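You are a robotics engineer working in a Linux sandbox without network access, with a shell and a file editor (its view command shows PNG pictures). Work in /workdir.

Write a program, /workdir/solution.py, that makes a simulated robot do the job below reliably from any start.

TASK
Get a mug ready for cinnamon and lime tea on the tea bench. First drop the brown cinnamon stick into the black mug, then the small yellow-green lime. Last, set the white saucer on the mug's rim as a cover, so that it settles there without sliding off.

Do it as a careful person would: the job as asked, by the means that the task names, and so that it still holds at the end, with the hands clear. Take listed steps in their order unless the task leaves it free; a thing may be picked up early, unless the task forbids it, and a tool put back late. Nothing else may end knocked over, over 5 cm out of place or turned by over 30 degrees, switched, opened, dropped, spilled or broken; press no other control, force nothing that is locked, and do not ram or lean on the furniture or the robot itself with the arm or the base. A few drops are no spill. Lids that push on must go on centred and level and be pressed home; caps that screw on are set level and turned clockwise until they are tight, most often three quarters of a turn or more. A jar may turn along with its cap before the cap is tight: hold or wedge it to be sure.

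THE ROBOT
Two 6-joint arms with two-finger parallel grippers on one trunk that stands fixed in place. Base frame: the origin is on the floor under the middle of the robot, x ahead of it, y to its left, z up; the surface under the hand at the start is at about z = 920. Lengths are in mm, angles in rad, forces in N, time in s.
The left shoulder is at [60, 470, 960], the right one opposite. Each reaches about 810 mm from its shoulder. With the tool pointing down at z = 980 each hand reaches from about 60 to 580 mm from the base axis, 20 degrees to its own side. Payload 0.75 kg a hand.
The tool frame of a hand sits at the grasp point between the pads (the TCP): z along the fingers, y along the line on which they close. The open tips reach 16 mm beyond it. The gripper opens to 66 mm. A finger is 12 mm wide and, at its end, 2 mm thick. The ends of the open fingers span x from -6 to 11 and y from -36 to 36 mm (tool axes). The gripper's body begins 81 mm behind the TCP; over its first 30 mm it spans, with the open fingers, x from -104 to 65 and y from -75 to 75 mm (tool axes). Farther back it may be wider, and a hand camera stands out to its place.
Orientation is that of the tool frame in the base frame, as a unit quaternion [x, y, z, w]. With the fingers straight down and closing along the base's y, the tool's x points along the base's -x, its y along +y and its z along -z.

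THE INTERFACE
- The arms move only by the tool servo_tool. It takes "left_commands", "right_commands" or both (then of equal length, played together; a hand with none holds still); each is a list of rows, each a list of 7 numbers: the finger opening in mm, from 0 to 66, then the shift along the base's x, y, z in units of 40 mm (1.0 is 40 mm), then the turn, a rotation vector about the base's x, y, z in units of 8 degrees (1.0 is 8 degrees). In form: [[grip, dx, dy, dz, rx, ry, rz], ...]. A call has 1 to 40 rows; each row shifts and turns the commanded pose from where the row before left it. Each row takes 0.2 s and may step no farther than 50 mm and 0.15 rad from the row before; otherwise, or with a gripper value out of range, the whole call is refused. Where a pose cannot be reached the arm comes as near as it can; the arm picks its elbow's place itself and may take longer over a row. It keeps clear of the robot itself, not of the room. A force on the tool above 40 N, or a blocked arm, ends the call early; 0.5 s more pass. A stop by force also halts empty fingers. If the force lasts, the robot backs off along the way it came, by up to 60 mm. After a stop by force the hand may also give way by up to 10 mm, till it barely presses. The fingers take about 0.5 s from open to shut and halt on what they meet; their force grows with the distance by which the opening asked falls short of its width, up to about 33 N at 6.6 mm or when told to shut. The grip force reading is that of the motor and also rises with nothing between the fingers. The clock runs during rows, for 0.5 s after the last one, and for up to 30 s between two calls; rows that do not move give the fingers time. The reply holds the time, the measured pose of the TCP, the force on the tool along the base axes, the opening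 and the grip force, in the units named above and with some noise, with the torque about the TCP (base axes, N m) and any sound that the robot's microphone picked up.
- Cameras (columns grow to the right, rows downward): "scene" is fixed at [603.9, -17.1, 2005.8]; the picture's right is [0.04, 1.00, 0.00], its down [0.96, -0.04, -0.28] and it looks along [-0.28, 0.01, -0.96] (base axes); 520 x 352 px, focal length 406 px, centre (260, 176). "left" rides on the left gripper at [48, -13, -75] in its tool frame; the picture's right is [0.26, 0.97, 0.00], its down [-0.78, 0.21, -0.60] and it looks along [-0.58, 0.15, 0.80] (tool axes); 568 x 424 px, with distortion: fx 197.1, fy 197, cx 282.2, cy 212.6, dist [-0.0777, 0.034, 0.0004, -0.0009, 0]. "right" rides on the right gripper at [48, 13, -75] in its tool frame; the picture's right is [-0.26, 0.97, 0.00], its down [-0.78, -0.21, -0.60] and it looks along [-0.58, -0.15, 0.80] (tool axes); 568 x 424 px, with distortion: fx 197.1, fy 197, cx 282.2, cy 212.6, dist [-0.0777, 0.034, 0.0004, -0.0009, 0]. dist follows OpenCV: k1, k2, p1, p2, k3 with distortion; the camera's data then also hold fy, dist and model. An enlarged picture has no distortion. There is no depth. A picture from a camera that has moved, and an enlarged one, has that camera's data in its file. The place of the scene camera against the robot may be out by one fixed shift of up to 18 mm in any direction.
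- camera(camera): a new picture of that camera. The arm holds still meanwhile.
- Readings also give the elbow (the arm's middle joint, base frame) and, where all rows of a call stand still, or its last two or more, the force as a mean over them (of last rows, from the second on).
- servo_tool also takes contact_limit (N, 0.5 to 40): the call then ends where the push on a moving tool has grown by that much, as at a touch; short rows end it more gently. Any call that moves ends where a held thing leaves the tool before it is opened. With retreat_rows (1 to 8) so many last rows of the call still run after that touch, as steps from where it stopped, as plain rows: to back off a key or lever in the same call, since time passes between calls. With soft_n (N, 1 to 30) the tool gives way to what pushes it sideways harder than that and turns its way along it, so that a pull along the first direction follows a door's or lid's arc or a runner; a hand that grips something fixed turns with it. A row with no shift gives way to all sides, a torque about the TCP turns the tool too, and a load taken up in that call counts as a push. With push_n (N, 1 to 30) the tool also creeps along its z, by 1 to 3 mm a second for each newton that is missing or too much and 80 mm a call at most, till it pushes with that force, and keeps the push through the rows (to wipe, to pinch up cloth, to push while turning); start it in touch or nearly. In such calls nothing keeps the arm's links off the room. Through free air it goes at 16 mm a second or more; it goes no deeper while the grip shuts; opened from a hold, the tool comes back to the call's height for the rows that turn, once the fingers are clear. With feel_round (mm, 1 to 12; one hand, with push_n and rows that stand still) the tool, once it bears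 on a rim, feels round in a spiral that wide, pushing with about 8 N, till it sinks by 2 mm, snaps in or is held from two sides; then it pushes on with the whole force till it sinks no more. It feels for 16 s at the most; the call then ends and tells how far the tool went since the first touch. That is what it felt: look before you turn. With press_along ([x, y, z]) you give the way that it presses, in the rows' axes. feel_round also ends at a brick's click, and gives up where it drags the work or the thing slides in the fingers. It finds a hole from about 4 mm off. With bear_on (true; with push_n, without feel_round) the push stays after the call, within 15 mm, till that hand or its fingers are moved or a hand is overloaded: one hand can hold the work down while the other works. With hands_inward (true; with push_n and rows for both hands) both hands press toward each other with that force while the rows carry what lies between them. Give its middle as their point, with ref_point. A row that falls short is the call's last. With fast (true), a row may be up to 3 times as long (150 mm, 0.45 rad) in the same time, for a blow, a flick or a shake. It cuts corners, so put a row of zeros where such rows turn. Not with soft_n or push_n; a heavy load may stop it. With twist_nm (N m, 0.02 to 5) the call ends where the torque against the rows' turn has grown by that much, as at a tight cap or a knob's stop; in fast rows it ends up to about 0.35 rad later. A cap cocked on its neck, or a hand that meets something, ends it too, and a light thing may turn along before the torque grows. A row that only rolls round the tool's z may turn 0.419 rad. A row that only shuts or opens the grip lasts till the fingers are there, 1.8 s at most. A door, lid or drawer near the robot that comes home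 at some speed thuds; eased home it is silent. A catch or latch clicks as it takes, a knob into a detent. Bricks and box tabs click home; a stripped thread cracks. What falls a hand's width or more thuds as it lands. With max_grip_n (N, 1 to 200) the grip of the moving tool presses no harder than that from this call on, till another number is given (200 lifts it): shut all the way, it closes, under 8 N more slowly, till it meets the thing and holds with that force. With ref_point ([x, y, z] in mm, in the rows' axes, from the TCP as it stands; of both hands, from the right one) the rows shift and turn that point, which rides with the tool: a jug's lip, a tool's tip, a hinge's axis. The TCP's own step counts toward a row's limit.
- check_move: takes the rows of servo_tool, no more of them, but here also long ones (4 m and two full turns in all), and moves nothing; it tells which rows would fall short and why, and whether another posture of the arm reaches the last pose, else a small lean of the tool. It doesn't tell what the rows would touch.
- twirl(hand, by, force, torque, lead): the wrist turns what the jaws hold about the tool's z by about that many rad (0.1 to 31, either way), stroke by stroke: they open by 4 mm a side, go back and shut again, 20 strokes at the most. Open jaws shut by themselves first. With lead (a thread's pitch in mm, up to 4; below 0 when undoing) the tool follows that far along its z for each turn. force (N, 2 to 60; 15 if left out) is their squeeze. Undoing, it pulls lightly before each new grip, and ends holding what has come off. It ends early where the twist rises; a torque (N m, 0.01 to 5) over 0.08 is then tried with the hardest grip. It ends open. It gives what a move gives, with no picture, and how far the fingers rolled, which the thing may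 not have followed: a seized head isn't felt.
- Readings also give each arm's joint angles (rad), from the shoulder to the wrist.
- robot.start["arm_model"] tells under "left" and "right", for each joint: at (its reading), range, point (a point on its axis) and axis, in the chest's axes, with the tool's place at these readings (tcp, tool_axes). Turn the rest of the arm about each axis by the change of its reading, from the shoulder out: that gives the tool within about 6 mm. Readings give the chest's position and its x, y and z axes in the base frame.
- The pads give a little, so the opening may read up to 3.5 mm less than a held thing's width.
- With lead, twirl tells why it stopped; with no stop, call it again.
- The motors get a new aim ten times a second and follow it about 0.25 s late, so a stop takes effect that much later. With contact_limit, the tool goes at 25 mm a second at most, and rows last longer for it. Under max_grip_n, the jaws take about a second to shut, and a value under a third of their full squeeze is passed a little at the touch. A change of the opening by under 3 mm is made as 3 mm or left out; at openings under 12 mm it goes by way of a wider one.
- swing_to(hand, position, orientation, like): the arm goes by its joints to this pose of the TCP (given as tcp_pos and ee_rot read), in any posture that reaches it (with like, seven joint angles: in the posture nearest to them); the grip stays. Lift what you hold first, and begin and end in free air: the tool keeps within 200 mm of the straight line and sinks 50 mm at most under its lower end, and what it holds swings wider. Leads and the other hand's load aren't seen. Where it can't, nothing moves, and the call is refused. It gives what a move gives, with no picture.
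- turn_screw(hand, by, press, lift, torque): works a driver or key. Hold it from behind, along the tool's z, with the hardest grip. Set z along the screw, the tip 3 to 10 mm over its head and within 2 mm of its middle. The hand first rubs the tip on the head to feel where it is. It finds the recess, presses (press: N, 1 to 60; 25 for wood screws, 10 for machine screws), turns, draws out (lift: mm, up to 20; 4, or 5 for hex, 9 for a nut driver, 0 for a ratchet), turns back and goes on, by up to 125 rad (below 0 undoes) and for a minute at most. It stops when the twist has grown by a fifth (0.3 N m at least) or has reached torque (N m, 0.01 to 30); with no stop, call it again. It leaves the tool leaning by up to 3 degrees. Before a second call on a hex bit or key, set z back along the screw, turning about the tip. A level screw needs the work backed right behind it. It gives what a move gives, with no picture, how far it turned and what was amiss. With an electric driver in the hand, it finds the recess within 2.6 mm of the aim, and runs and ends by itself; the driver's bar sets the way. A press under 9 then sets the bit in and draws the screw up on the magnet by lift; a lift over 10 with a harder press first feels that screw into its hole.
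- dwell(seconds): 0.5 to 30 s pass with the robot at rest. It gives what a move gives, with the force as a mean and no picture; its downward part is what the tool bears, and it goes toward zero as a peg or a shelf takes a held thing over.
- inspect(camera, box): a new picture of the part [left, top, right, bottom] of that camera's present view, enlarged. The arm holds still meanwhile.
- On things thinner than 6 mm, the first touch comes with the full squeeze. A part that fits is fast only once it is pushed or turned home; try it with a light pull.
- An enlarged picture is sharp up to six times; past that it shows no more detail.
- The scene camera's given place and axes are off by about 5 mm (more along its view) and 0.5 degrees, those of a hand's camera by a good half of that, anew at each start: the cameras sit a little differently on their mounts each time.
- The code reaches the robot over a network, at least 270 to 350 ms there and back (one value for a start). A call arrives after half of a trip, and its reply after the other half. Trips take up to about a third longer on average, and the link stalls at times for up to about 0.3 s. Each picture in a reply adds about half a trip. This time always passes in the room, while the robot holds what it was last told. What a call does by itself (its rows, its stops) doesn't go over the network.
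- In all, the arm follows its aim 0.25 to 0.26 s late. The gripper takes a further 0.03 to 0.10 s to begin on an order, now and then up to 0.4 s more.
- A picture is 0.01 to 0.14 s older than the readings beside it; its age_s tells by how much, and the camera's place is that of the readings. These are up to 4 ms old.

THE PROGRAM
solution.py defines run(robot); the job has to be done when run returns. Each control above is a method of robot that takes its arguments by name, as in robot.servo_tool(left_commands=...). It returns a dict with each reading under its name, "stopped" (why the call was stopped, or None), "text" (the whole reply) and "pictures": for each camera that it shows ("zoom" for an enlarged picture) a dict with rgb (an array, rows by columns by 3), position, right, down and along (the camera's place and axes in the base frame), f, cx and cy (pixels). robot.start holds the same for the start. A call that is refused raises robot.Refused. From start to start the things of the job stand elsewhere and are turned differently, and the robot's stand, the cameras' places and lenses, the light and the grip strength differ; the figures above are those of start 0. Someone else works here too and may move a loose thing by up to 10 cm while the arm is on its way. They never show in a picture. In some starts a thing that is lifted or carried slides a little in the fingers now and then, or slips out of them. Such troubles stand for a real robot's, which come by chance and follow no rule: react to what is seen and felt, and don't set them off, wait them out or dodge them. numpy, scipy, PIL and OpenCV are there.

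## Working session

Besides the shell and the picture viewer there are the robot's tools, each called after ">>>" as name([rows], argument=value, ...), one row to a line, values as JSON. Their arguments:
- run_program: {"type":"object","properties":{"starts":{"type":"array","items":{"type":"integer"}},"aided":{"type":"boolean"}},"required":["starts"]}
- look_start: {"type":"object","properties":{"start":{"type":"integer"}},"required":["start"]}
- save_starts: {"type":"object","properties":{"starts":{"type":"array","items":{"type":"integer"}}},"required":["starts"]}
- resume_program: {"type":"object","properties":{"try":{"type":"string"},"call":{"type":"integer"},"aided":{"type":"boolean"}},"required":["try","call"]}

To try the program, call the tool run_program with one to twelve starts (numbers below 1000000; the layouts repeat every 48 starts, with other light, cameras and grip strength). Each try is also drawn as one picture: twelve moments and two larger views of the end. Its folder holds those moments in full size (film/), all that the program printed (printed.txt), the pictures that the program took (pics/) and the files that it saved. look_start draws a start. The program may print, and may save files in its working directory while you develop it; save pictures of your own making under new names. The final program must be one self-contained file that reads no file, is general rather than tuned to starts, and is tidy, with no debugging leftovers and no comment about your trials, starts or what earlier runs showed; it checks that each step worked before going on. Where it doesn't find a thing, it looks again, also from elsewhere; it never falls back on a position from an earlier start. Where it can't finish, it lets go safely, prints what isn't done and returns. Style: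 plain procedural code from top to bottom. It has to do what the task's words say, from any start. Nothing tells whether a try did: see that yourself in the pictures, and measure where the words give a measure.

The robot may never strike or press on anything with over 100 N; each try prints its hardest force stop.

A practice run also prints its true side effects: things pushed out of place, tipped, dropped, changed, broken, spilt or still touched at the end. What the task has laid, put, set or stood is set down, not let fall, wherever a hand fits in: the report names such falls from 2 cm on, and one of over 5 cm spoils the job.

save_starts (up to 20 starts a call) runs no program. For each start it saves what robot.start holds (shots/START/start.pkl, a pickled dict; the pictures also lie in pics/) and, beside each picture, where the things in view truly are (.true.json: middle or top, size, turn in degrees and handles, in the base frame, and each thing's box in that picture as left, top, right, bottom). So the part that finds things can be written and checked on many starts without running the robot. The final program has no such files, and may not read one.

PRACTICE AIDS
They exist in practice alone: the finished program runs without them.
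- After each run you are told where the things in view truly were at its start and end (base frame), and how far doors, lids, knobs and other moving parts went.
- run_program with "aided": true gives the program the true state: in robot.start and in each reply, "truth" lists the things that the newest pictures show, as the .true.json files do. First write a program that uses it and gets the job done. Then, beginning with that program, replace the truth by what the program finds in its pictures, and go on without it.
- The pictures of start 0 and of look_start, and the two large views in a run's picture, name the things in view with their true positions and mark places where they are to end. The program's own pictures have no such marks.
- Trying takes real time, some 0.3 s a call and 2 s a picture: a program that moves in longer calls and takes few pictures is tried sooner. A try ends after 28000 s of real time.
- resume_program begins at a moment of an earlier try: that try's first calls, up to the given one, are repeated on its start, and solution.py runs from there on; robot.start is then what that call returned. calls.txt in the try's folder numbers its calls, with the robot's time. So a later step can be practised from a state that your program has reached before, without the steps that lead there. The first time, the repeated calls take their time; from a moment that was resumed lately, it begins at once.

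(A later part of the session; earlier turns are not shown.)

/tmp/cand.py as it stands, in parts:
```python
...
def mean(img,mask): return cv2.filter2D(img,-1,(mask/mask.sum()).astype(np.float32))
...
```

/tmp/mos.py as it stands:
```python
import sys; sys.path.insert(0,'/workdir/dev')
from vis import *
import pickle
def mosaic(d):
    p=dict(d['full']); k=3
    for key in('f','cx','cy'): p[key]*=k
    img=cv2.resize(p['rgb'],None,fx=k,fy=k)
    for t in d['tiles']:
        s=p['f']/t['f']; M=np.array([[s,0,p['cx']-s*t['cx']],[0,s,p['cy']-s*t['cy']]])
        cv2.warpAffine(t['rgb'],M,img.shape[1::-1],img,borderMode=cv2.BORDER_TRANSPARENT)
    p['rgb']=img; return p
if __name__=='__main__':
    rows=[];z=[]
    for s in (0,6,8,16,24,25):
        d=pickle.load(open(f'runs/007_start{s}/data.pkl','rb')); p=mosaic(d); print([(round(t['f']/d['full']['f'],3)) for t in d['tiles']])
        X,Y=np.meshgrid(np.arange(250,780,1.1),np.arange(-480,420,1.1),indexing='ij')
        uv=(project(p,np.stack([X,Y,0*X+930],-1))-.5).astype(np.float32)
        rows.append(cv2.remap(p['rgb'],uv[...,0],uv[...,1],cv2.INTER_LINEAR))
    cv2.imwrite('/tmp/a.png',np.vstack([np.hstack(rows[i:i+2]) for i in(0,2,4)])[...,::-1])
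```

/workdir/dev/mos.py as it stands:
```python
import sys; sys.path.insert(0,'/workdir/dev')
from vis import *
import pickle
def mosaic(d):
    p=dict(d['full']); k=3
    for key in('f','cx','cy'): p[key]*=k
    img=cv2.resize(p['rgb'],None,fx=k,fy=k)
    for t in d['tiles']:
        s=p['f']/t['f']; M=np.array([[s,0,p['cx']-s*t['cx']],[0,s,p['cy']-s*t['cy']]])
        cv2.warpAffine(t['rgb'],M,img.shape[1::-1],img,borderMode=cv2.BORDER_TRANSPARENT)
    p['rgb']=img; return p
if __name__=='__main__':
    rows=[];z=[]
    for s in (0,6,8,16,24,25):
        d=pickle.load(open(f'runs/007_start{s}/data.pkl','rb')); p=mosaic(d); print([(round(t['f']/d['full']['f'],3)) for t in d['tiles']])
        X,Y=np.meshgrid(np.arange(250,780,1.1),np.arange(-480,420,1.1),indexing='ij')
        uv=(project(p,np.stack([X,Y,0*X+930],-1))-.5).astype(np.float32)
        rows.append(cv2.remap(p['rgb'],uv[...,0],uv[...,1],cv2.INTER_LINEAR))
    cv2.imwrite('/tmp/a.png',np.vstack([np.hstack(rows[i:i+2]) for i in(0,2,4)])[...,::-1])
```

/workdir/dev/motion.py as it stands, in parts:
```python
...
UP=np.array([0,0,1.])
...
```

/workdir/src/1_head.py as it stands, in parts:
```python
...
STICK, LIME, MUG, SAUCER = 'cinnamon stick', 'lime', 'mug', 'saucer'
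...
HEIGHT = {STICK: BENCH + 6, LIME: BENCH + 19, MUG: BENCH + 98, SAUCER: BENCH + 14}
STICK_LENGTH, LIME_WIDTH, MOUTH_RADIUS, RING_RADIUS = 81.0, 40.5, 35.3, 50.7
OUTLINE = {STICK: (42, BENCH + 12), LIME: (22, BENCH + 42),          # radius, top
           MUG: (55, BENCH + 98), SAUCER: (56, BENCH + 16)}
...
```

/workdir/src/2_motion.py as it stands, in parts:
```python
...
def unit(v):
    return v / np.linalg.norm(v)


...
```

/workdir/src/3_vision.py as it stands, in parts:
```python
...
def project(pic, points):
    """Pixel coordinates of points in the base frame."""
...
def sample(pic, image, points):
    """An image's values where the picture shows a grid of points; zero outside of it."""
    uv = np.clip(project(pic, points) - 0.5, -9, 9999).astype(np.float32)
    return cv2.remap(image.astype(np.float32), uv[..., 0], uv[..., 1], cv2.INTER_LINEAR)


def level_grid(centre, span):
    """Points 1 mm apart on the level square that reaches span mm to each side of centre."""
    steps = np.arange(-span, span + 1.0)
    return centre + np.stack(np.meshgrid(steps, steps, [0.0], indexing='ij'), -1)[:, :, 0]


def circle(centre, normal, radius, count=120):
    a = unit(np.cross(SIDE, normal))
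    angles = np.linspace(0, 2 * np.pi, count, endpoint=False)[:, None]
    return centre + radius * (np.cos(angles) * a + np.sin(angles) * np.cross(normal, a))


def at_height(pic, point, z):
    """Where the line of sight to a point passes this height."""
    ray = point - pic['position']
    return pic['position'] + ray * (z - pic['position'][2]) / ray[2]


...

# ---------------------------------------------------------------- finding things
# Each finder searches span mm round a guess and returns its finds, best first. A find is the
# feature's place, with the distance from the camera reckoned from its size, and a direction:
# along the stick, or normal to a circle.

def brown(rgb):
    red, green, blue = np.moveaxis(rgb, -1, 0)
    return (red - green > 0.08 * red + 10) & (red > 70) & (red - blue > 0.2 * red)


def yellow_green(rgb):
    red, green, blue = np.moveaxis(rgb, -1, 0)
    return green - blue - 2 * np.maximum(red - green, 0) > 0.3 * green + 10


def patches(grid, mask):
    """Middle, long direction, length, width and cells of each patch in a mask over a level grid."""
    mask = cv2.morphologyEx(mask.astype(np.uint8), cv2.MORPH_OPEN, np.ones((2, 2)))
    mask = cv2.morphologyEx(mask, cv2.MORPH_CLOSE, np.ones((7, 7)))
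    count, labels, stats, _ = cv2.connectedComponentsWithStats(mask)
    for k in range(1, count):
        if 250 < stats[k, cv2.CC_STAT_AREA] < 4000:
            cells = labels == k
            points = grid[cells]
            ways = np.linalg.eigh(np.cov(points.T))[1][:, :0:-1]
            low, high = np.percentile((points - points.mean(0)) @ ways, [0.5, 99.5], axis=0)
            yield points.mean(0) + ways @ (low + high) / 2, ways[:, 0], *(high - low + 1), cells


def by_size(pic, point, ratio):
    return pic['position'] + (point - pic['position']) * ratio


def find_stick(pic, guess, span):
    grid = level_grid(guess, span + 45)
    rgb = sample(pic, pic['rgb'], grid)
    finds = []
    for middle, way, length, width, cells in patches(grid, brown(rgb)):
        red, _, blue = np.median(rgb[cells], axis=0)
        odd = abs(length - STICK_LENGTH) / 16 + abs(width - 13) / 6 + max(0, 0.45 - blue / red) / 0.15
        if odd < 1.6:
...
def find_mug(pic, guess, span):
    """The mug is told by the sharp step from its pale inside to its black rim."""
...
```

View /tmp/a.png

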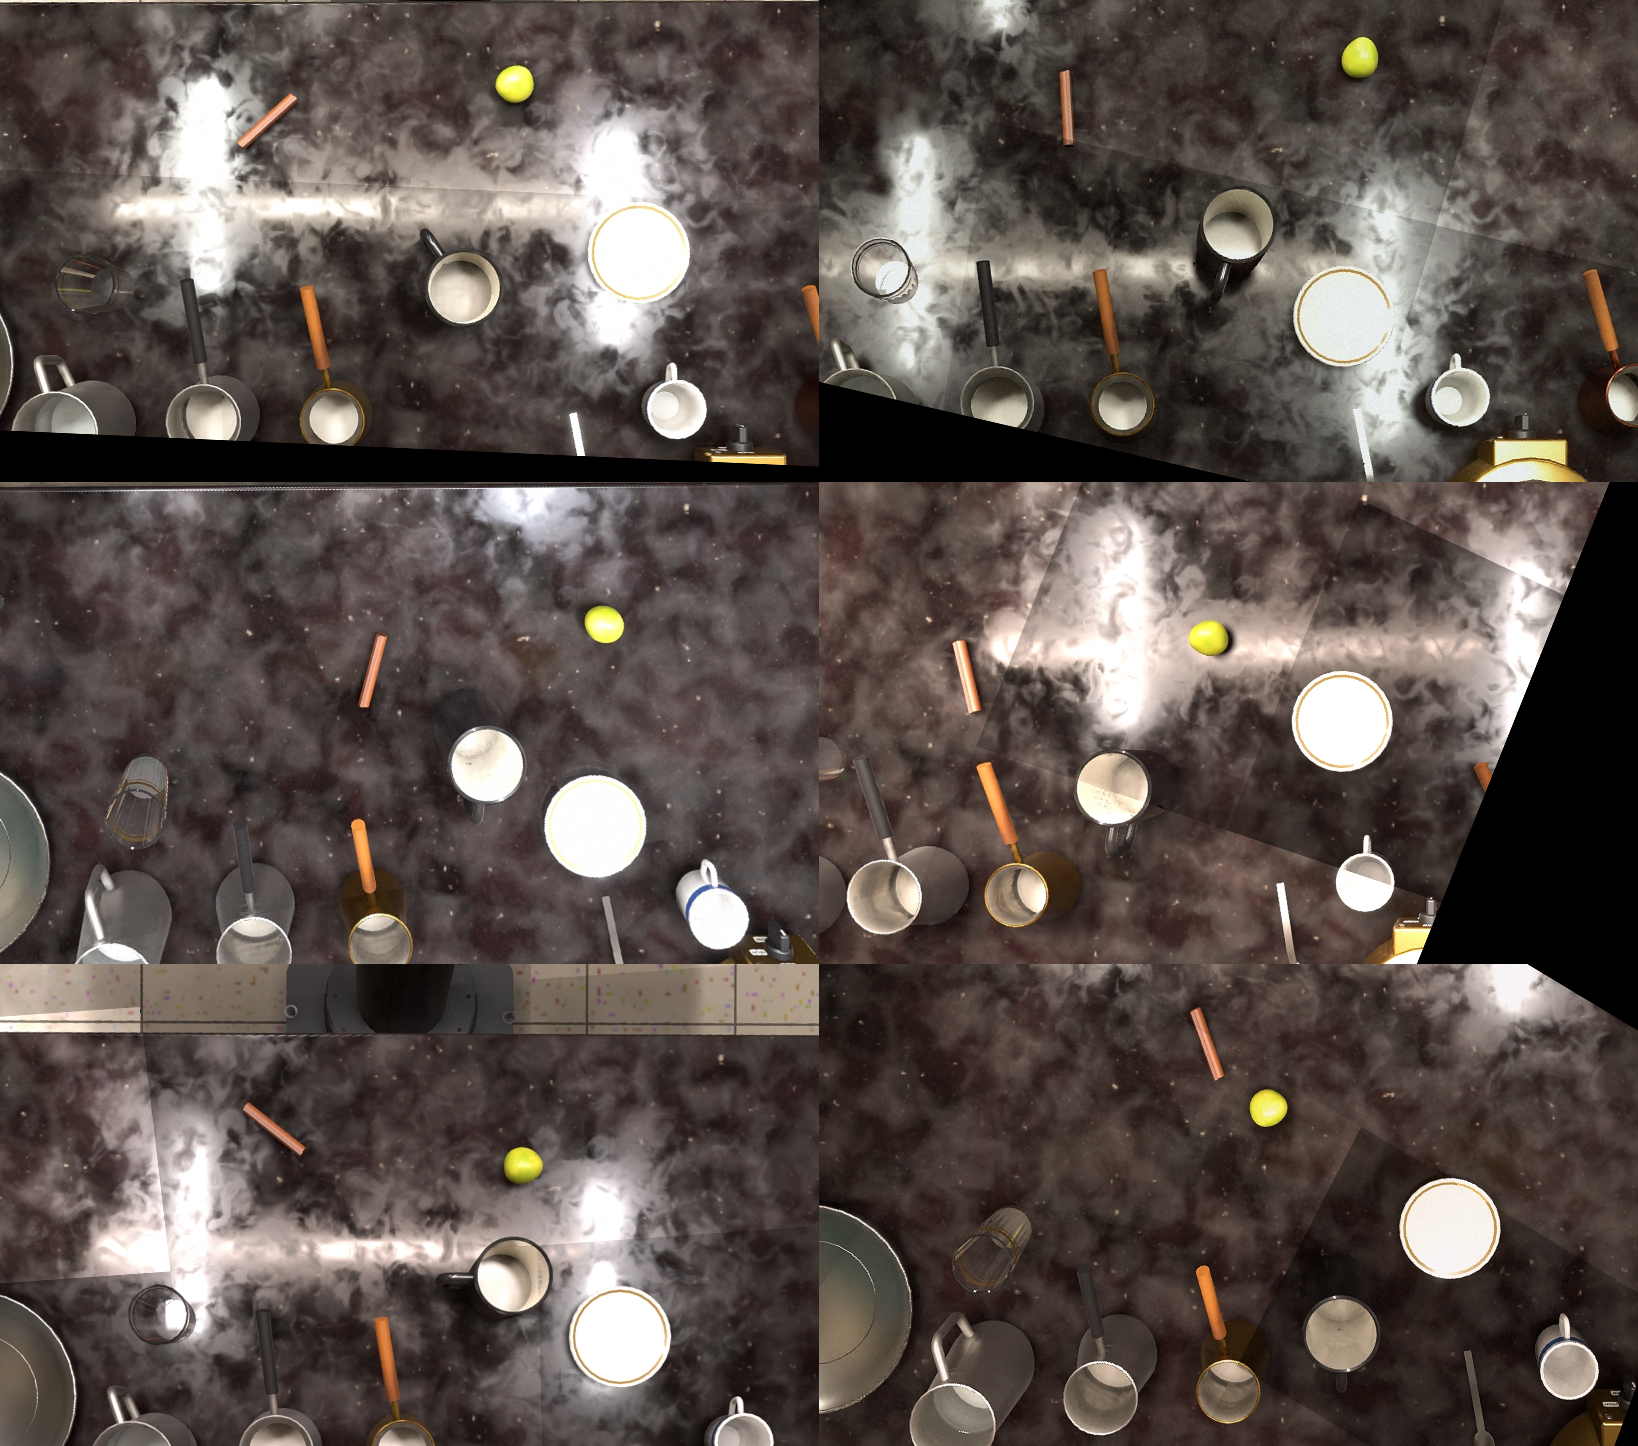

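```bash
cd /workdir && cat > dev/t_feat.py <<'EOF'
import sys,pickle,time; sys.path.insert(0,'/workdir/dev')
from mos import mosaic
for f in('1_head','2_motion','3_vision'): exec(open(f'/workdir/src/{f}.py').read())
np.set_printoptions(precision=2,suppress=True,linewidth=200)
MOUTH_RADIUS=34.7
for s in (0,6,8,10,12,16,19,24,25,30):
    d=pickle.load(open(f'runs/007_start{s}/data.pkl','rb')); p=mosaic(d); T={t['name']:t for t in d['truth']}
    n=MUG; c=np.array(T[n]['centre']); c[2]=HEIGHT[n]; y=np.radians(T[n]['yaw']); c=c-18*np.array([np.cos(y),np.sin(y),0])
    g=level_grid(np.array([450,0,920.]),200); bench=np.median(sample(p,p['rgb'],g).reshape(-1,3),0)
    for x,w in find_mug(p,np.array([500,0,HEIGHT[n]]),500):
        if abs(x[2]-c[2])>90: continue
        e=np.linalg.norm(at_height(p,x,HEIGHT[n])-c)
        prof=[np.median(sample(p,p['rgb'],circle(x,w,MOUTH_RADIUS+k)[None])[0],0) for k in(-12,-7,-2,2,6)]
        print(s,'TRUE' if e<40 else '    ','%4.0f'%(x[2]-c[2]),np.array([q.mean() for q in prof]).round(),'tint %.2f'%((prof[1][0]-prof[1][2])/prof[1][0]),'bench',bench.round(), at_height(p,x,HEIGHT[n])[:2].round())
EOF
python dev/t_feat.py
```

```text
0 TRUE   40 [166. 176. 204.  61.  57.] tint 0.18 bench [99. 88. 82.] [569.  26.]
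0       -73 [90. 96. 96. 41. 42.] tint 0.22 bench [99. 88. 82.] [694. 423.]
0        77 [90. 89. 86. 55. 54.] tint 0.19 bench [99. 88. 82.] [ 691. -217.]
6 TRUE   46 [120. 134. 146.  46.  54.] tint 0.23 bench [71. 64. 57.] [516. -27.]
6       -63 [135.  58.  63.  45.  39.] tint 0.26 bench [71. 64. 57.] [ 699. -144.]
8 TRUE   27 [251. 253. 248.  78.  51.] tint 0.02 bench [82. 72. 70.] [517.  35.]
8       -69 [123. 138. 148.  59.  55.] tint 0.14 bench [82. 72. 70.] [700. -72.]
8        -6 [252. 253. 242.  57.  49.] tint 0.00 bench [82. 72. 70.] [661. 261.]
10 TRUE   35 [145. 165. 176.  55.  48.] tint 0.15 bench [74. 68. 63.] [ 630. -124.]
10       -81 [ 96.  90. 105.  46.  43.] tint 0.21 bench [74. 68. 63.] [689. 299.]
10       -19 [225. 232. 254.  85.  78.] tint 0.05 bench [74. 68. 63.] [687. 120.]
10       -70 [97. 81. 69. 45. 45.] tint 0.23 bench [74. 68. 63.] [ 698. -230.]
12 TRUE   33 [179. 162. 217.  68.  45.] tint 0.18 bench [102.  94.  90.] [633. -16.]
12       -76 [109. 113.  97.  42.  46.] tint 0.20 bench [102.  94.  90.] [751. 369.]
16 TRUE   32 [209. 215. 236.  75.  54.] tint 0.22 bench [102.  88.  81.] [ 582. -125.]
16       -73 [118. 134. 134.  51.  52.] tint 0.27 bench [102.  88.  81.] [ 689. -222.]
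16        79 [138. 158. 206.  66.  65.] tint 0.23 bench [102.  88.  81.] [ 691. -356.]
19 TRUE   36 [181. 203. 215.  70.  58.] tint 0.20 bench [93. 81. 74.] [632. 109.]
19       -64 [239. 101.  91.  43.  45.] tint 0.26 bench [93. 81. 74.] [688. -21.]
19        86 [125. 123. 156.  65.  66.] tint 0.21 bench [93. 81. 74.] [ 688. -150.]
24 TRUE   45 [188. 182. 208.  55. 129.] tint 0.21 bench [75. 64. 61.] [603.  71.]
24       -37 [168. 174.  69.  18.  20.] tint 0.12 bench [75. 64. 61.] [770. 299.]
24       -56 [191.  81.  71.  36.  35.] tint 0.24 bench [75. 64. 61.] [781. -41.]
25       -17 [157. 172. 176.  18.  18.] tint 0.17 bench [63. 50. 44.] [639. 319.]
25 TRUE   25 [149. 153. 150.  34.  23.] tint 0.25 bench [63. 50. 44.] [610.  93.]
25       -75 [ 88. 106.  96.  37.  38.] tint 0.27 bench [63. 50. 44.] [669. -21.]
25        77 [ 94. 104. 145.  43.  42.] tint 0.23 bench [63. 50. 44.] [ 676. -150.]
30 TRUE   35 [122. 145. 150.  47.  33.] tint 0.23 bench [83. 73. 65.] [607.  42.]
30       -63 [95. 86. 87. 33. 36.] tint 0.29 bench [83. 73. 65.] [724. 468.]
30        44 [208. 198. 236.  53.  45.] tint 0.14 bench [83. 73. 65.] [716. 290.]
```

```bash
cd /workdir && sed -i 's/81.0, 40.5, 35.3, 50.7/81.0, 39.5, 36.0, 50.0/' src/1_head.py && cat > dev/t_feat.py <<'EOF'
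import sys,pickle,time; sys.path.insert(0,'/workdir/dev')
from mos import mosaic
for f in('1_head','2_motion','3_vision'): exec(open(f'/workdir/src/{f}.py').read())
np.set_printoptions(precision=2,suppress=True,linewidth=200)
tiles=[]
for s in (0,6,8,10,12,16,19,24,25,30):
    d=pickle.load(open(f'runs/007_start{s}/data.pkl','rb')); p=mosaic(d); T={t['name']:t for t in d['truth']}
    n=MUG; c=np.array(T[n]['centre']); c[2]=HEIGHT[n]; y=np.radians(T[n]['yaw']); c=c-18*np.array([np.cos(y),np.sin(y),0])
    light=np.log(p['rgb'].mean(-1)+15)
    for x,w in find_mug(p,np.array([500,0,HEIGHT[n]]),500):
        if abs(x[2]-c[2])>65: continue
        e=np.linalg.norm(at_height(p,x,HEIGHT[n])-c)
        radii=MOUTH_RADIUS+np.arange(-4,4.1,.25); sp=np.stack([circle(x,w,r) for r in radii],1)
        fall=-gaussian_filter1d(sample(p,light,sp),2,axis=1,order=1,mode='nearest'); r=np.abs(radii[fall.argmax(1)]-MOUTH_RADIUS)
        step=(sample(p,light,circle(x,w,MOUTH_RADIUS-3)[None])-sample(p,light,circle(x,w,MOUTH_RADIUS+2)[None]))[0]
        print(s,'TRUE' if e<40 else '    ','%4.0f'%(x[2]-c[2]),'tilt %.0f'%np.degrees(np.arccos(w[2])),np.percentile(r,[50,80,90]),np.percentile(step,[3,10,50]))
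        u,v=project(p,x).astype(int); im=cv2.copyMakeBorder(p['rgb'],70,70,70,70,0)[v:v+140,u:u+140].copy(); im=cv2.resize(im,None,fx=1.5,fy=1.5); cv2.putText(im,f'{s} {x[2]-c[2]:.0f}',(2,14),0,.5,(0,255,0) if e<40 else (255,0,0)); tiles.append(im)
while len(tiles)%7: tiles.append(tiles[0]*0)
cv2.imwrite('/tmp/a.png',np.vstack([np.hstack(tiles[i:i+7]) for i in range(0,len(tiles),7)])[...,::-1])
EOF
python dev/t_feat.py
```

```text
0 TRUE    4 tilt 2 [0.   0.25 0.25] [0.5  0.59 1.02]
0        48 tilt 22 [0.75 2.5  3.03] [-0.41 -0.23  1.03]
0        47 tilt 24 [0.75 2.5  3.25] [-0.07 -0.    0.41]
6 TRUE    0 tilt 2 [0.   0.25 0.25] [0.59 0.7  1.03]
8 TRUE   -7 tilt 15 [0.5  1.25 2.  ] [0.75 0.84 0.99]
8        51 tilt 0 [0.   0.25 0.25] [0.12 0.38 0.79]
10 TRUE    0 tilt 1 [0.   0.   0.25] [0.47 0.58 0.93]
10       -54 tilt 20 [0.75 2.5  3.25] [-0.3  -0.06  0.85]
12 TRUE   -1 tilt 1 [0.   0.   0.25] [0.51 0.63 0.94]
12        51 tilt 23 [0.75 2.5  3.05] [-0.35 -0.23  0.99]
16 TRUE   -4 tilt 1 [0.   0.25 0.25] [0.32 0.51 0.96]
16        45 tilt 1 [0.   0.25 0.25] [-0.39  0.26  0.91]
19 TRUE    0 tilt 2 [0.   0.   0.25] [0.3  0.41 0.94]
19        52 tilt 1 [0.   0.25 0.25] [-0.14 -0.04  0.49]
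24 TRUE    8 tilt 1 [0.   0.   0.03] [0.62 0.66 1.16]
24        56 tilt 12 [0.5  1.   2.03] [-0.39 -0.12  0.36]
25       -57 tilt 40 [0.75 2.05 3.03] [-0.01  0.16  1.54]
25 TRUE   -9 tilt 13 [0.62 1.25 2.03] [0.7  0.78 1.05]
25        44 tilt 1 [0.25 0.25 0.25] [0.01 0.54 0.84]
30 TRUE   -2 tilt 2 [0.   0.   0.25] [0.49 0.64 0.89]
30        11 tilt 24 [0.75 2.8  3.25] [-0.23 -0.12  0.96]
```

View /tmp/a.png

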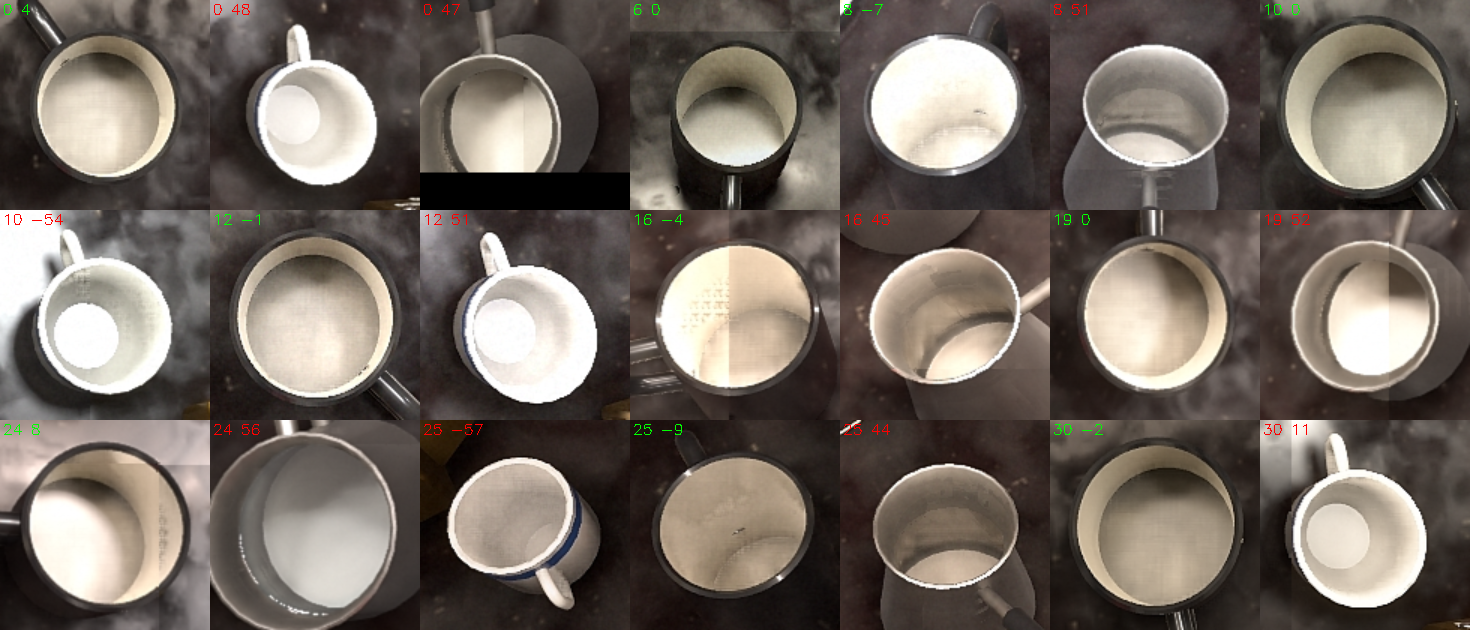

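```bash
cd /workdir && cat > /tmp/t2.py <<'EOF'
import sys,pickle,time; sys.path.insert(0,'/workdir/dev')
for f in('1_head','2_motion','3_vision'): exec(open(f'/workdir/src/{f}.py').read())
np.set_printoptions(precision=2,suppress=True,linewidth=200)
tiles=[]
for s in (8,25,16):
    d=pickle.load(open(f'runs/007_start{s}/data.pkl','rb')); p=d['zoom']['mug']; T={t['name']:t for t in d['truth']}
    n=MUG; c=np.array(T[n]['centre']); c[2]=HEIGHT[n]; y=np.radians(T[n]['yaw']); c=c-18*np.array([np.cos(y),np.sin(y),0])
    im=cv2.resize((255*(p['rgb']/255)**.6).astype(np.uint8),None,fx=2,fy=2)
    for x,w in find_mug(p,c,40)[:1]:
        print(s,x-c,w,p['along'],p['position'])
        for u,v in 2*project(p,circle(x,w,36,60)): cv2.circle(im,(int(u),int(v)),1,(255,0,0),-1)
    u,v=(2*project(p,x)).astype(int); tiles.append(cv2.copyMakeBorder(im,200,200,200,200,0)[v:v+400,u:u+400])
cv2.imwrite('/tmp/a.png',np.hstack(tiles)[...,::-1])
EOF
python /tmp/t2.py
```

```text
8 [ 18.2   11.32 -15.22] [-0.22 -0.14  0.97] [ 0.42  0.08 -0.9 ] [  51.9 -181.3 1971.4]
25 [-12.1    6.16 -15.78] [-0.19 -0.1   0.98] [ 0.3  -0.18 -0.94] [ 104.7   83.5 1993.7]
16 [-5.94 -6.07 -8.85] [-0.01  0.    1.  ] [-0.12 -0.29 -0.95] [ 528.4  234.5 1994.3]
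```

View /tmp/a.png

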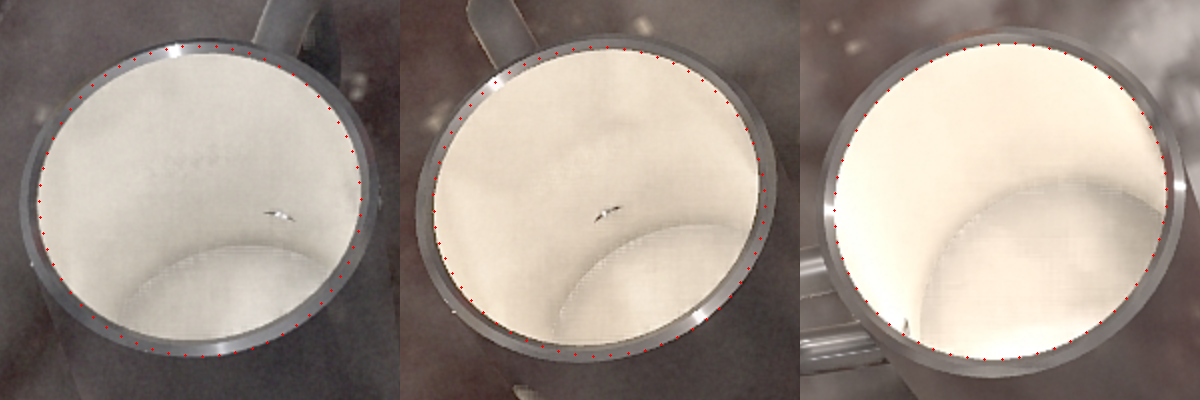

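```bash
cd /workdir && cat > /tmp/t3.py <<'EOF'
import sys,pickle,time; sys.path.insert(0,'/workdir/dev')
for f in('1_head','2_motion','3_vision'): exec(open(f'/workdir/src/{f}.py').read())
np.set_printoptions(precision=2,suppress=True,linewidth=200)
ls=least_squares
def least_squares(*a,**k):
    r=ls(*a,**k); print(a[1],'->',r.x,r.nfev,r.status,'%.1f'%r.cost,len(r.fun)); return r
d=pickle.load(open(f'runs/007_start8/data.pkl','rb')); p=d['zoom']['mug']; T={t['name']:t for t in d['truth']}
n=MUG; c=np.array(T[n]['centre']); c[2]=HEIGHT[n]; y=np.radians(T[n]['yaw']); c=c-18*np.array([np.cos(y),np.sin(y),0])
print(c); print(find_mug(p,c,40))
EOF
python /tmp/t3.py
```

```text
[ 506.1    26.88 1018.  ]
[ 519.1    34.88 1018.      0.      0.  ] -> [ 522.29   37.15 1008.59   -0.11   -0.1 ] 7 2 1.0 122
[ 522.29   37.15 1008.59   -0.11   -0.1 ] -> [ 523.96   37.92 1005.08   -0.14   -0.11] 7 2 3.3 122
[ 523.96   37.92 1005.08   -0.14   -0.11] -> [ 524.14   38.02 1004.54   -0.15   -0.12] 18 2 10.7 122
[ 524.14   38.02 1004.54    0.      0.  ] -> [ 526.09   38.98 1000.13   -0.03   -0.01] 7 2 3.2 122
[ 526.09   38.98 1000.13   -0.03   -0.01] -> [ 525.85   38.87 1000.54   -0.03   -0.01] 11 2 6.0 122
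[ 525.85   38.87 1000.54   -0.03   -0.01] -> [ 525.32   38.62 1001.45   -0.04   -0.02] 11 2 10.5 122
[ 525.32   38.62 1001.45    0.      0.  ] -> [ 524.3    38.21 1002.78   -0.03   -0.  ] 8 2 8.4 122
[ 524.3    38.21 1002.78   -0.03   -0.  ] -> [ 524.3    38.21 1002.78   -0.03   -0.  ] 2 2 8.4 122
[ 524.3    38.21 1002.78   -0.03   -0.  ] -> [ 524.3    38.21 1002.78   -0.03   -0.  ] 2 2 8.4 122
[ 470.1    26.88 1018.      0.      0.  ] -> [ 439.47   11.42 1084.85    0.05    0.16] 9 2 4.5 81
[ 439.47   11.42 1084.85    0.05    0.16] -> [ 429.81    6.09 1107.37    0.1     0.21] 18 2 11.6 81
[ 429.81    6.09 1107.37    0.1     0.21] -> [ 423.97    2.32 1121.6     0.13    0.26] 24 2 23.1 81
[ 423.97    2.32 1121.6     0.      0.  ] -> [ 418.21    0.41 1133.75    0.02    0.02] 8 2 3.3 70
[ 418.21    0.41 1133.75    0.02    0.02] -> [ 417.92    0.23 1134.64    0.02    0.02] 18 4 5.9 70
[ 417.92    0.23 1134.64    0.02    0.02] -> [ 416.11   -0.82 1139.15    0.03    0.02] 21 2 9.8 70
[ 416.11   -0.82 1139.15    0.      0.  ] -> [ 415.77   -0.76 1140.41    0.      0.02] 9 2 3.8 53
[ 415.77   -0.76 1140.41    0.      0.02] -> [ 415.77   -0.76 1140.41    0.      0.02] 2 2 3.8 53
[ 415.77   -0.76 1140.41    0.      0.02] -> [ 415.77   -0.76 1140.41    0.      0.02] 5 4 3.8 53
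[(array([ 524.3 ,   38.21, 1002.78]), array([-0.22, -0.14,  0.97]))]
```

```bash
cd /workdir && cat > /tmp/t3.py <<'EOF'
import sys,pickle,time; sys.path.insert(0,'/workdir/dev')
for f in('1_head','2_motion','3_vision'): exec(open(f'/workdir/src/{f}.py').read())
np.set_printoptions(precision=2,suppress=True,linewidth=200)
for s in (8,25,16,0):
    d=pickle.load(open(f'runs/007_start{s}/data.pkl','rb')); p=d['zoom']['mug']; T={t['name']:t for t in d['truth']}
    n=MUG; c=np.array(T[n]['centre']); c[2]=HEIGHT[n]; y=np.radians(T[n]['yaw']); c=c-18*np.array([np.cos(y),np.sin(y),0])
    print({k:v for k,v in p.items() if k!='rgb'},p['rgb'].shape)
    g=p['rgb'].mean(2); m=(g>110).astype(np.uint8); m=cv2.morphologyEx(m,cv2.MORPH_OPEN,np.ones((9,9)))
    cs=cv2.findContours(m,cv2.RETR_EXTERNAL,cv2.CHAIN_APPROX_NONE)[0]; uv=project(p,c)
    cc=min([k for k in cs if len(k)>200],key=lambda k:np.linalg.norm(k[:,0].mean(0)-uv))
    print(cv2.fitEllipse(cc), cv2.fitEllipse(project(p,circle(c,UP,36)).astype(np.float32)))
EOF
python /tmp/t3.py
```

```text
{'position': array([  51.9, -181.3, 1971.4]), 'right': array([ 0.18, -0.98,  0.  ]), 'down': array([-0.89, -0.16, -0.43]), 'along': array([ 0.42,  0.08, -0.9 ]), 'f': 2417.8, 'cx': 523.0, 'cy': 265.0, 'age_s': 0.023} (352, 520, 3)
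((231.56149291992188, 174.39602661132812), (143.52842712402344, 161.07470703125), 78.71759033203125) ((244.6601104736328, 202.29806518554688), (144.4562530517578, 163.808349609375), 78.44136047363281)
{'position': array([ 104.7,   83.5, 1993.7]), 'right': array([-0.52, -0.86,  0.  ]), 'down': array([-0.8 ,  0.48, -0.35]), 'along': array([ 0.3 , -0.18, -0.94]), 'f': 2417.8, 'cx': 891.0, 'cy': 366.5, 'age_s': 0.106} (352, 520, 3)
((278.30267333984375, 238.48243713378906), (145.14964294433594, 164.2165985107422), 69.52090454101562) ((273.3401184082031, 199.3846435546875), (145.1309051513672, 165.75445556640625), 68.67718505859375)
{'position': array([ 528.4,  234.5, 1994.3]), 'right': array([-0.93,  0.37,  0.  ]), 'down': array([ 0.35,  0.88, -0.31]), 'along': array([-0.12, -0.29, -0.95]), 'f': 2383.8, 'cx': 735.0, 'cy': 138.0, 'age_s': 0.084} (352, 520, 3)
((307.9676513671875, 149.15386962890625), (155.2171630859375, 167.12057495117188), 67.72636413574219) ((297.1339111328125, 160.955078125), (157.59605407714844, 169.94732666015625), 65.44918060302734)
{'position': array([ 603.9,  -17.1, 2005.8]), 'right': array([0.04, 1.  , 0.  ]), 'down': array([ 0.96, -0.04, -0.28]), 'along': array([-0.28,  0.01, -0.96]), 'f': 2029.8, 'cx': 240.0, 'cy': -288.5, 'age_s': 0.017} (352, 520, 3)
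((326.6986083984375, 220.5627899169922), (147.04454040527344, 151.84771728515625), 114.09474182128906) ((283.0523986816406, 206.77061462402344), (152.1011199951172, 156.5146942138672), 174.12144470214844)
```

```bash
cd /workdir && cat > /tmp/t3.py <<'EOF'
import sys,pickle,time; sys.path.insert(0,'/workdir/dev')
for f in('1_head','2_motion','3_vision'): exec(open(f'/workdir/src/{f}.py').read())
np.set_printoptions(precision=2,suppress=True,linewidth=200)
fc=fit_circle; P=[]
def fit_circle(pic,pixels,*a): P.append(pixels); return fc(pic,pixels,*a)
d=pickle.load(open(f'runs/007_start8/data.pkl','rb')); p=d['zoom']['mug']; T={t['name']:t for t in d['truth']}
n=MUG; c=np.array(T[n]['centre']); c[2]=HEIGHT[n]; y=np.radians(T[n]['yaw']); c=c-18*np.array([np.cos(y),np.sin(y),0])
find_mug(p,c,40)
print(cv2.fitEllipse(P[0].astype(np.float32)))
print(np.linalg.norm(np.array([p['right'],p['down'],p['along']]),axis=1), np.array([p['right'],p['down'],p['along']])@np.array([p['right'],p['down'],p['along']]).T)
c2=np.array([519.1,34.88,1018]); e=P[0]
uv=project(p,circle(c2,UP,36,240)); print(cKDTree(uv).query(e)[0][::4]); print(cv2.fitEllipse(uv.astype(np.float32)))
EOF
python /tmp/t3.py
```

```text
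((232.6906280517578, 176.2628936767578), (152.290283203125, 160.669921875), 90.75948333740234)
[1. 1. 1.] [[ 1. -0.  0.]
 [-0.  1. -0.]
 [ 0. -0.  1.]]
[1.98 3.87 4.33 4.38 4.97 0.51 0.   0.55 1.12 1.71 2.29 2.27 2.8  2.2  2.68 2.09 9.77 9.71 9.24 8.86 0.   0.55 1.11 1.13 2.26 2.24 2.76 2.16 2.09 2.03]
((233.80706787109375, 173.73928833007812), (142.79136657714844, 162.9097137451172), 78.55558776855469)
```

```bash
cd /workdir && python - <<'EOF'
import re
s=open('src/3_vision.py').read()
a=s.index('# ---------------------------------------------------------------- finding things')
s=s[:a]+'''# ---------------------------------------------------------------- finding things
# Each finder searches span mm round a guess. A find is a misfit (the less the better), the
# feature's place, with the distance from the camera reckoned from its size, and a direction:
# along the stick, or normal to a circle.

def tint(name, rgb):
    """How much browner (for the stick) or greener (for the lime) each colour is than most of them."""
    usual = np.median(rgb[rgb.sum(-1) > 0], axis=0) + 5 if rgb.any() else np.ones(3)
    red, green, blue = np.moveaxis(rgb * usual.mean() / usual, -1, 0)
    if name == STICK:
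        return red - green - 0.04 * red
    return 0.5 * (green - blue) - np.maximum(red - green, 0) - 0.08 * green


def patches(grid, score):
    """Middle, long direction, length, width and cells of the patches where a score stands out."""
    for level in (10, 17, 28):
        mask = cv2.morphologyEx((cv2.blur(score, (2, 2)) > level).astype(np.uint8), cv2.MORPH_OPEN, np.ones((2, 2)))
        count, labels, stats, _ = cv2.connectedComponentsWithStats(cv2.morphologyEx(mask, cv2.MORPH_CLOSE, np.ones((7, 7))))
        for k in range(1, count):
            if 350 < stats[k, cv2.CC_STAT_AREA] < 4500:
                cells = labels == k
                points = grid[cells]
                ways = np.linalg.eigh(np.cov(points.T))[1][:, :0:-1]
                low, high = np.percentile((points - points.mean(0)) @ ways, [0.5, 99.5], axis=0)
                yield points.mean(0) + ways @ (low + high) / 2, ways[:, 0], *(high - low + 1), cells


def by_size(pic, point, ratio):
    return pic['position'] + (point - pic['position']) * ratio


def find_stick(pic, guess, span):
    grid = level_grid(guess, span + 45)
    rgb = sample(pic, pic['rgb'], grid)
    for middle, way, length, width, cells in patches(grid, tint(STICK, rgb)):
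        red, green, blue = np.median(rgb[cells], axis=0)
        orange, ragged = 0.45 - blue / red, 0.75 - cells.sum() / (length * width)
        odd = abs(length / width - 6) / 3 + max(0, orange) / 0.15 + max(0, ragged) / 0.2
        yield odd, by_size(pic, middle, STICK_LENGTH / length), way


def find_lime(pic, guess, span):
    grid = level_grid(guess, span + 30)
    for middle, _, length, width, cells in patches(grid, tint(LIME, sample(pic, pic['rgb'], grid))):
        slant = abs(unit(middle - pic['position'])[2])
        ragged = 0.7 - cells.sum() / (length * width)
        odd = abs(length * slant / width - 1) / 0.4 + max(0, ragged) / 0.15
        yield odd, by_size(pic, middle, LIME_WIDTH / np.sqrt(length * width * slant)), UP


def ring_mean(image, inner, outer):
    steps = np.arange(-60, 61)
    radii = np.hypot(*np.meshgrid(steps, steps))
    kernel = ((radii >= inner) & (radii <= outer)).astype(np.float32)
    return cv2.filter2D(image, -1, kernel / kernel.sum())


def peaks(grid, score, span, count):
    best = (score == maximum_filter(score, 31)) & (score > 0)
    best &= np.abs(grid - grid.mean((0, 1))).max(-1) <= span
    return grid[best][np.argsort(-score[best])[:count]]


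def fit_circle(pic, pixels, centre, normal, radius, slack):
    """The circle in space that runs through most of these pixels, and the share of it that they cover.

    The guess may be off by about slack mm.
    """
    tilt_axes = circle(np.zeros(3), normal, 1, 4)[:2]
    per_mm = pic['f'] / np.linalg.norm(centre - pic['position'])

    def outline(x):
        return project(pic, circle(centre + x[:3], unit(normal + x[3:] @ tilt_axes), radius, 240))

    def misfit(x, scale):
        uv = outline(x)
        nearest = cKDTree(uv).query(pixels)[1]
        along = (np.roll(uv, 1, 0) - np.roll(uv, -1, 0))[nearest]
        off = pixels - uv[nearest]
        across = (off[:, 0] * along[:, 1] - off[:, 1] * along[:, 0]) / (np.linalg.norm(along, axis=1) + 1e-9)
        return np.append(np.arctan(across / per_mm / scale), 5 * x[3:])

    x = np.zeros(5)
    for scale in np.geomspace(slack, 1.5, 3):
        x = least_squares(misfit, x, args=(scale,), x_scale=[3, 3, 3, 0.05, 0.05], max_nfev=25).x
    cover = np.mean(cKDTree(pixels).query(outline(x))[0] < per_mm + 1)
    return centre + x[:3], unit(normal + x[3:] @ tilt_axes), cover


def gold_line(pic):
    """A mask of thin yellow lines on white."""
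    rgb = pic['rgb'].astype(np.float32)
    ground = cv2.morphologyEx(rgb, cv2.MORPH_CLOSE, np.ones((13, 13)))
    dip = ground - rgb
    return (ground.min(-1) > 130) & (dip[..., 2] > 1.4 * dip[..., 0] + 22) & (rgb[..., 0] > rgb[..., 2] + 15)


def fit_ring(pic, mask, centre, normal, slack):
    """The saucer's gold ring near a guess: one find or none."""
    pixels = np.argwhere(mask)[:, ::-1] + 0.5
    if len(pixels):
        per_mm = pic['f'] / np.linalg.norm(centre - pic['position'])
        gaps = cKDTree(project(pic, circle(centre, normal, RING_RADIUS))).query(pixels)[0]
        pixels = pixels[gaps < 2 * slack * per_mm]
    if len(pixels) > 60:
        centre, normal, cover = fit_circle(pic, pixels[::1 + len(pixels) // 900], centre, normal, RING_RADIUS, slack)
        yield (1 - cover) / 0.7, centre, normal


def find_saucer(pic, guess, span):
    grid, mask = level_grid(guess, span + 60), gold_line(pic)
    score = ring_mean(sample(pic, mask, grid), RING_RADIUS - 5, RING_RADIUS + 5)
    for peak in peaks(grid, score, span, 2):
        yield from fit_ring(pic, mask, peak, UP, 7)


def find_mug(pic, guess, span):
    """The mug is told by the sharp step from its pale inside to its black rim."""
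    grid, grey = level_grid(guess, span + 45), pic['rgb'].mean(-1)
    light = np.log(grey + 15)
    view = sample(pic, light, grid)
    view[view == 0] = np.median(light)
    score = ring_mean(view, MOUTH_RADIUS - 6, MOUTH_RADIUS - 1) - ring_mean(view, MOUTH_RADIUS + 1, MOUTH_RADIUS + 4)
    for centre in peaks(grid, score, span, 2 + span // 70):
        normal = UP
        for slack in (8, 4, 2):
            radii = MOUTH_RADIUS + np.arange(-slack, slack + 0.1, 0.25)
            spokes = np.stack([circle(centre, normal, radius) for radius in radii], 1)
            fall = -gaussian_filter1d(sample(pic, grey, spokes), 2, axis=1, order=1, mode='nearest')
            edge = spokes[np.arange(len(spokes)), fall.argmax(1)][fall.max(1) > 2]
            if len(edge) < 30:
                break
            centre, normal, cover = fit_circle(pic, project(pic, edge), centre, normal, MOUTH_RADIUS, slack)
        else:
            inside, rim = (sample(pic, light, circle(centre, normal, MOUTH_RADIUS + d)[None]) for d in (-3, 2))
            yield (1 - min(cover, np.mean(inside - rim > 0.3))) / 0.65, centre, normal


FINDER = {STICK: find_stick, LIME: find_lime, MUG: find_mug, SAUCER: find_saucer}


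def find(pic, name, guess, span):
    """Place and direction of the best find of a thing at about the guess's height, or None."""
    best, least = None, 1.5
    for odd, place, way in FINDER[name](pic, guess, span):
        doubt = 30 + DEPTH_DOUBT[name] * np.linalg.norm(place - pic['position'])
        total = odd + abs(place[2] - guess[2]) / doubt + (name != STICK) * np.linalg.norm(way - UP) / 0.3
        if odd < 1 and total < least:
            best, least = (place, way), total
    return best
'''
open('src/3_vision.py','w').write(s)
h=open('src/1_head.py').read()
h=h.replace("OUTLINE =","DEPTH_DOUBT = {STICK: 0.1, LIME: 0.1, MUG: 0.0, SAUCER: 0.02}       # share of the distance\nOUTLINE =")
open('src/1_head.py','w').write(h)
EOF
cat > dev/t_scene.py <<'EOF'
import sys,pickle,time; sys.path.insert(0,'/workdir/dev')
from mos import mosaic
for f in('1_head','2_motion','3_vision'): exec(open(f'/workdir/src/{f}.py').read())
np.set_printoptions(precision=1,suppress=True,linewidth=200)
for s in (0,6,8,10,12,16,19,24,25,30):
    d=pickle.load(open(f'runs/007_start{s}/data.pkl','rb')); p=mosaic(d); T={t['name']:t for t in d['truth']}
    o=f'{s:2d}'; t0=time.time()
    for n in FINDER:
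        c=np.array(T[n]['centre']); c[2]=HEIGHT[n]
        if n==MUG: y=np.radians(T[n]['yaw']); c=c-18*np.array([np.cos(y),np.sin(y),0])
        g=np.array([500,0,HEIGHT[n]]); F=[]
        for odd,x,w in FINDER[n](p,g,500):
            tot=odd+abs(x[2]-c[2])/(30+DEPTH_DOUBT[n]*np.linalg.norm(x-p['position']))+(n!=STICK)*np.linalg.norm(w-UP)/.3
            F.append((tot,np.linalg.norm(at_height(p,x,HEIGHT[n])-c),x[2]-c[2]))
        t=min([f for f in F if f[1]<45],default=(9,0,0)); f=min([f for f in F if f[1]>=45],default=(9,0,0))
        o+=' |%s %.2f (%2.0f,%3.0f) vs %.2f'%(n[:4],*t,min(f[0],9))
    print(o,'%.1fs'%(time.time()-t0))
EOF
python dev/t_scene.py
python - <<'EOF'
import pickle,json,glob,numpy as np
S={'L':np.array([60,470]),'R':np.array([60,-470])}
out={}
for s in range(32):
    f=glob.glob(f'/workdir/shots/{s}/pics/*scene*.true.json')[0]; T=json.load(open(f)); T=T if isinstance(T,list) else T.get('things',T)
    T={t['name']:t for t in T}; o=f'{s:2d}'; out[s]={}
    for n in('cinnamon stick','lime','mug','saucer'):
        if n not in T: o+=' | ?'; continue
        c=np.array(T[n]['centre'][:2],float); y=np.radians(T[n]['yaw'])
        if n=='mug': c-=18*np.array([np.cos(y),np.sin(y)])
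        out[s][n]=(c.tolist(),float(y))
        o+=' | %s %3.0f %3.0f'%(n[:2],*(np.linalg.norm(c-S[h]) for h in 'LR'))
    print(o)
json.dump(out,open('/workdir/dev/layouts.json','w'))
EOF
```

```text
 0 |cinn 0.15 (24,  1) vs 2.28 |lime 0.14 (24, 15) vs 9.00 |mug 0.17 (22,  3) vs 2.25 |sauc 0.26 (22,  7) vs 9.00 2.8s
 6 |cinn 0.16 (15, 17) vs 2.38 |lime 0.23 (14, 18) vs 1.27 |mug 0.08 (16, -0) vs 2.31 |sauc 0.26 (17,  6) vs 9.00 2.6s
 8 |cinn 0.10 (19, -2) vs 1.34 |lime 0.09 (16, 10) vs 7.87 |mug 0.16 (15,  1) vs 1.79 |sauc 0.25 (14,  1) vs 9.00 2.4s
10 |cinn 0.12 ( 1,-16) vs 2.24 |lime 0.12 ( 1,  6) vs 2.55 |mug 0.05 ( 5, -1) vs 2.59 |sauc 0.16 ( 3,  5) vs 9.00 2.5s
12 |cinn 0.09 (25, 11) vs 2.19 |lime 0.03 (25, -2) vs 4.03 |mug 0.05 (20, -1) vs 2.34 |sauc 0.21 (22,  4) vs 9.00 2.7s
16 |cinn 1.90 ( 5, 26) vs 2.13 |lime 0.26 ( 4, -3) vs 3.19 |mug 0.29 ( 7, -6) vs 1.63 |sauc 0.16 ( 7, -6) vs 9.00 2.4s
19 |cinn 0.12 (13, -3) vs 1.02 |lime 0.05 (12, -5) vs 9.00 |mug 0.27 (12, -2) vs 1.16 |sauc 0.17 (11, -1) vs 9.00 2.4s
24 |cinn 0.09 (20, -5) vs 2.30 |lime 0.09 (18, -3) vs 9.00 |mug 0.23 (19,  5) vs 3.19 |sauc 0.18 (20,  7) vs 9.00 3.3s
25 |cinn 0.19 (16, -7) vs 1.62 |lime 0.05 (17, -2) vs 9.00 |mug 0.37 (20, -7) vs 1.56 |sauc 0.14 (19, -2) vs 9.00 3.0s
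30 |cinn 0.07 (28,  7) vs 2.42 |lime 0.23 (27,  7) vs 4.69 |mug 0.10 (26, -1) vs 2.21 |sauc 0.25 (25,  5) vs 9.00 3.1s
 0 | ci 749 410 | li 493 601 | mu 686 693 | sa 535 814
 1 | ci 743 468 | li 624 569 | mu 725 768 | sa 551 813
 2 | ci 755 410 | li 481 637 | mu 621 704 | sa 539 854
 3 | ci 692 422 | li 595 579 | mu 691 697 | sa 617 782
 4 | ci 627 429 | li 526 612 | mu 637 679 | sa 633 836
 5 | ci 780 594 | li 556 791 | mu 723 854 | sa 608 941
 6 | ci 731 416 | li 427 652 | mu 663 647 | sa 646 793
 7 | ci 686 397 | li 507 625 | mu 630 705 | sa 583 819
 8 | ci 669 548 | li 445 723 | mu 629 668 | sa 633 843
 9 | ci 755 397 | li 586 623 | mu 736 702 | sa 698 829
10 | ci 935 449 | li 663 596 | mu 822 671 | sa 598 750
11 | ci 766 554 | li 484 723 | mu 702 780 | sa 572 888
12 | ci 845 434 | li 654 497 | mu 755 712 | sa 617 804
13 | ci 787 375 | li 437 630 | mu 679 676 | sa 593 788
14 | ci 739 356 | li 556 590 | mu 683 655 | sa 581 769
15 | ci 816 535 | li 584 569 | mu 728 670 | sa 595 795
16 | ci 887 435 | li 633 561 | mu 794 632 | sa 589 731
17 | ci 749 498 | li 473 708 | mu 678 811 | sa 624 956
18 | ci 694 572 | li 511 584 | mu 687 767 | sa 591 891
19 | ci 586 625 | li 455 742 | mu 688 816 | sa 513 874
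20 | ci 712 526 | li 478 709 | mu 701 693 | sa 581 830
21 | ci 754 557 | li 509 730 | mu 665 719 | sa 650 855
22 | ci 814 507 | li 487 719 | mu 712 730 | sa 574 786
23 | ci 787 371 | li 456 755 | mu 655 688 | sa 565 823
24 | ci 749 492 | li 567 716 | mu 683 784 | sa 670 918
25 | ci 606 503 | li 587 600 | mu 687 797 | sa 562 841
26 | ci 811 493 | li 545 495 | mu 685 661 | sa 584 788
27 | ci 543 565 | li 382 693 | mu 604 716 | sa 568 830
28 | ci 758 375 | li 551 642 | mu 718 742 | sa 545 797
29 | ci 656 406 | li 427 598 | mu 688 664 | sa 605 750
30 | ci 766 452 | li 655 687 | mu 720 752 | sa 597 859
31 | ci 742 441 | li 549 628 | mu 604 716 | sa 551 843
```

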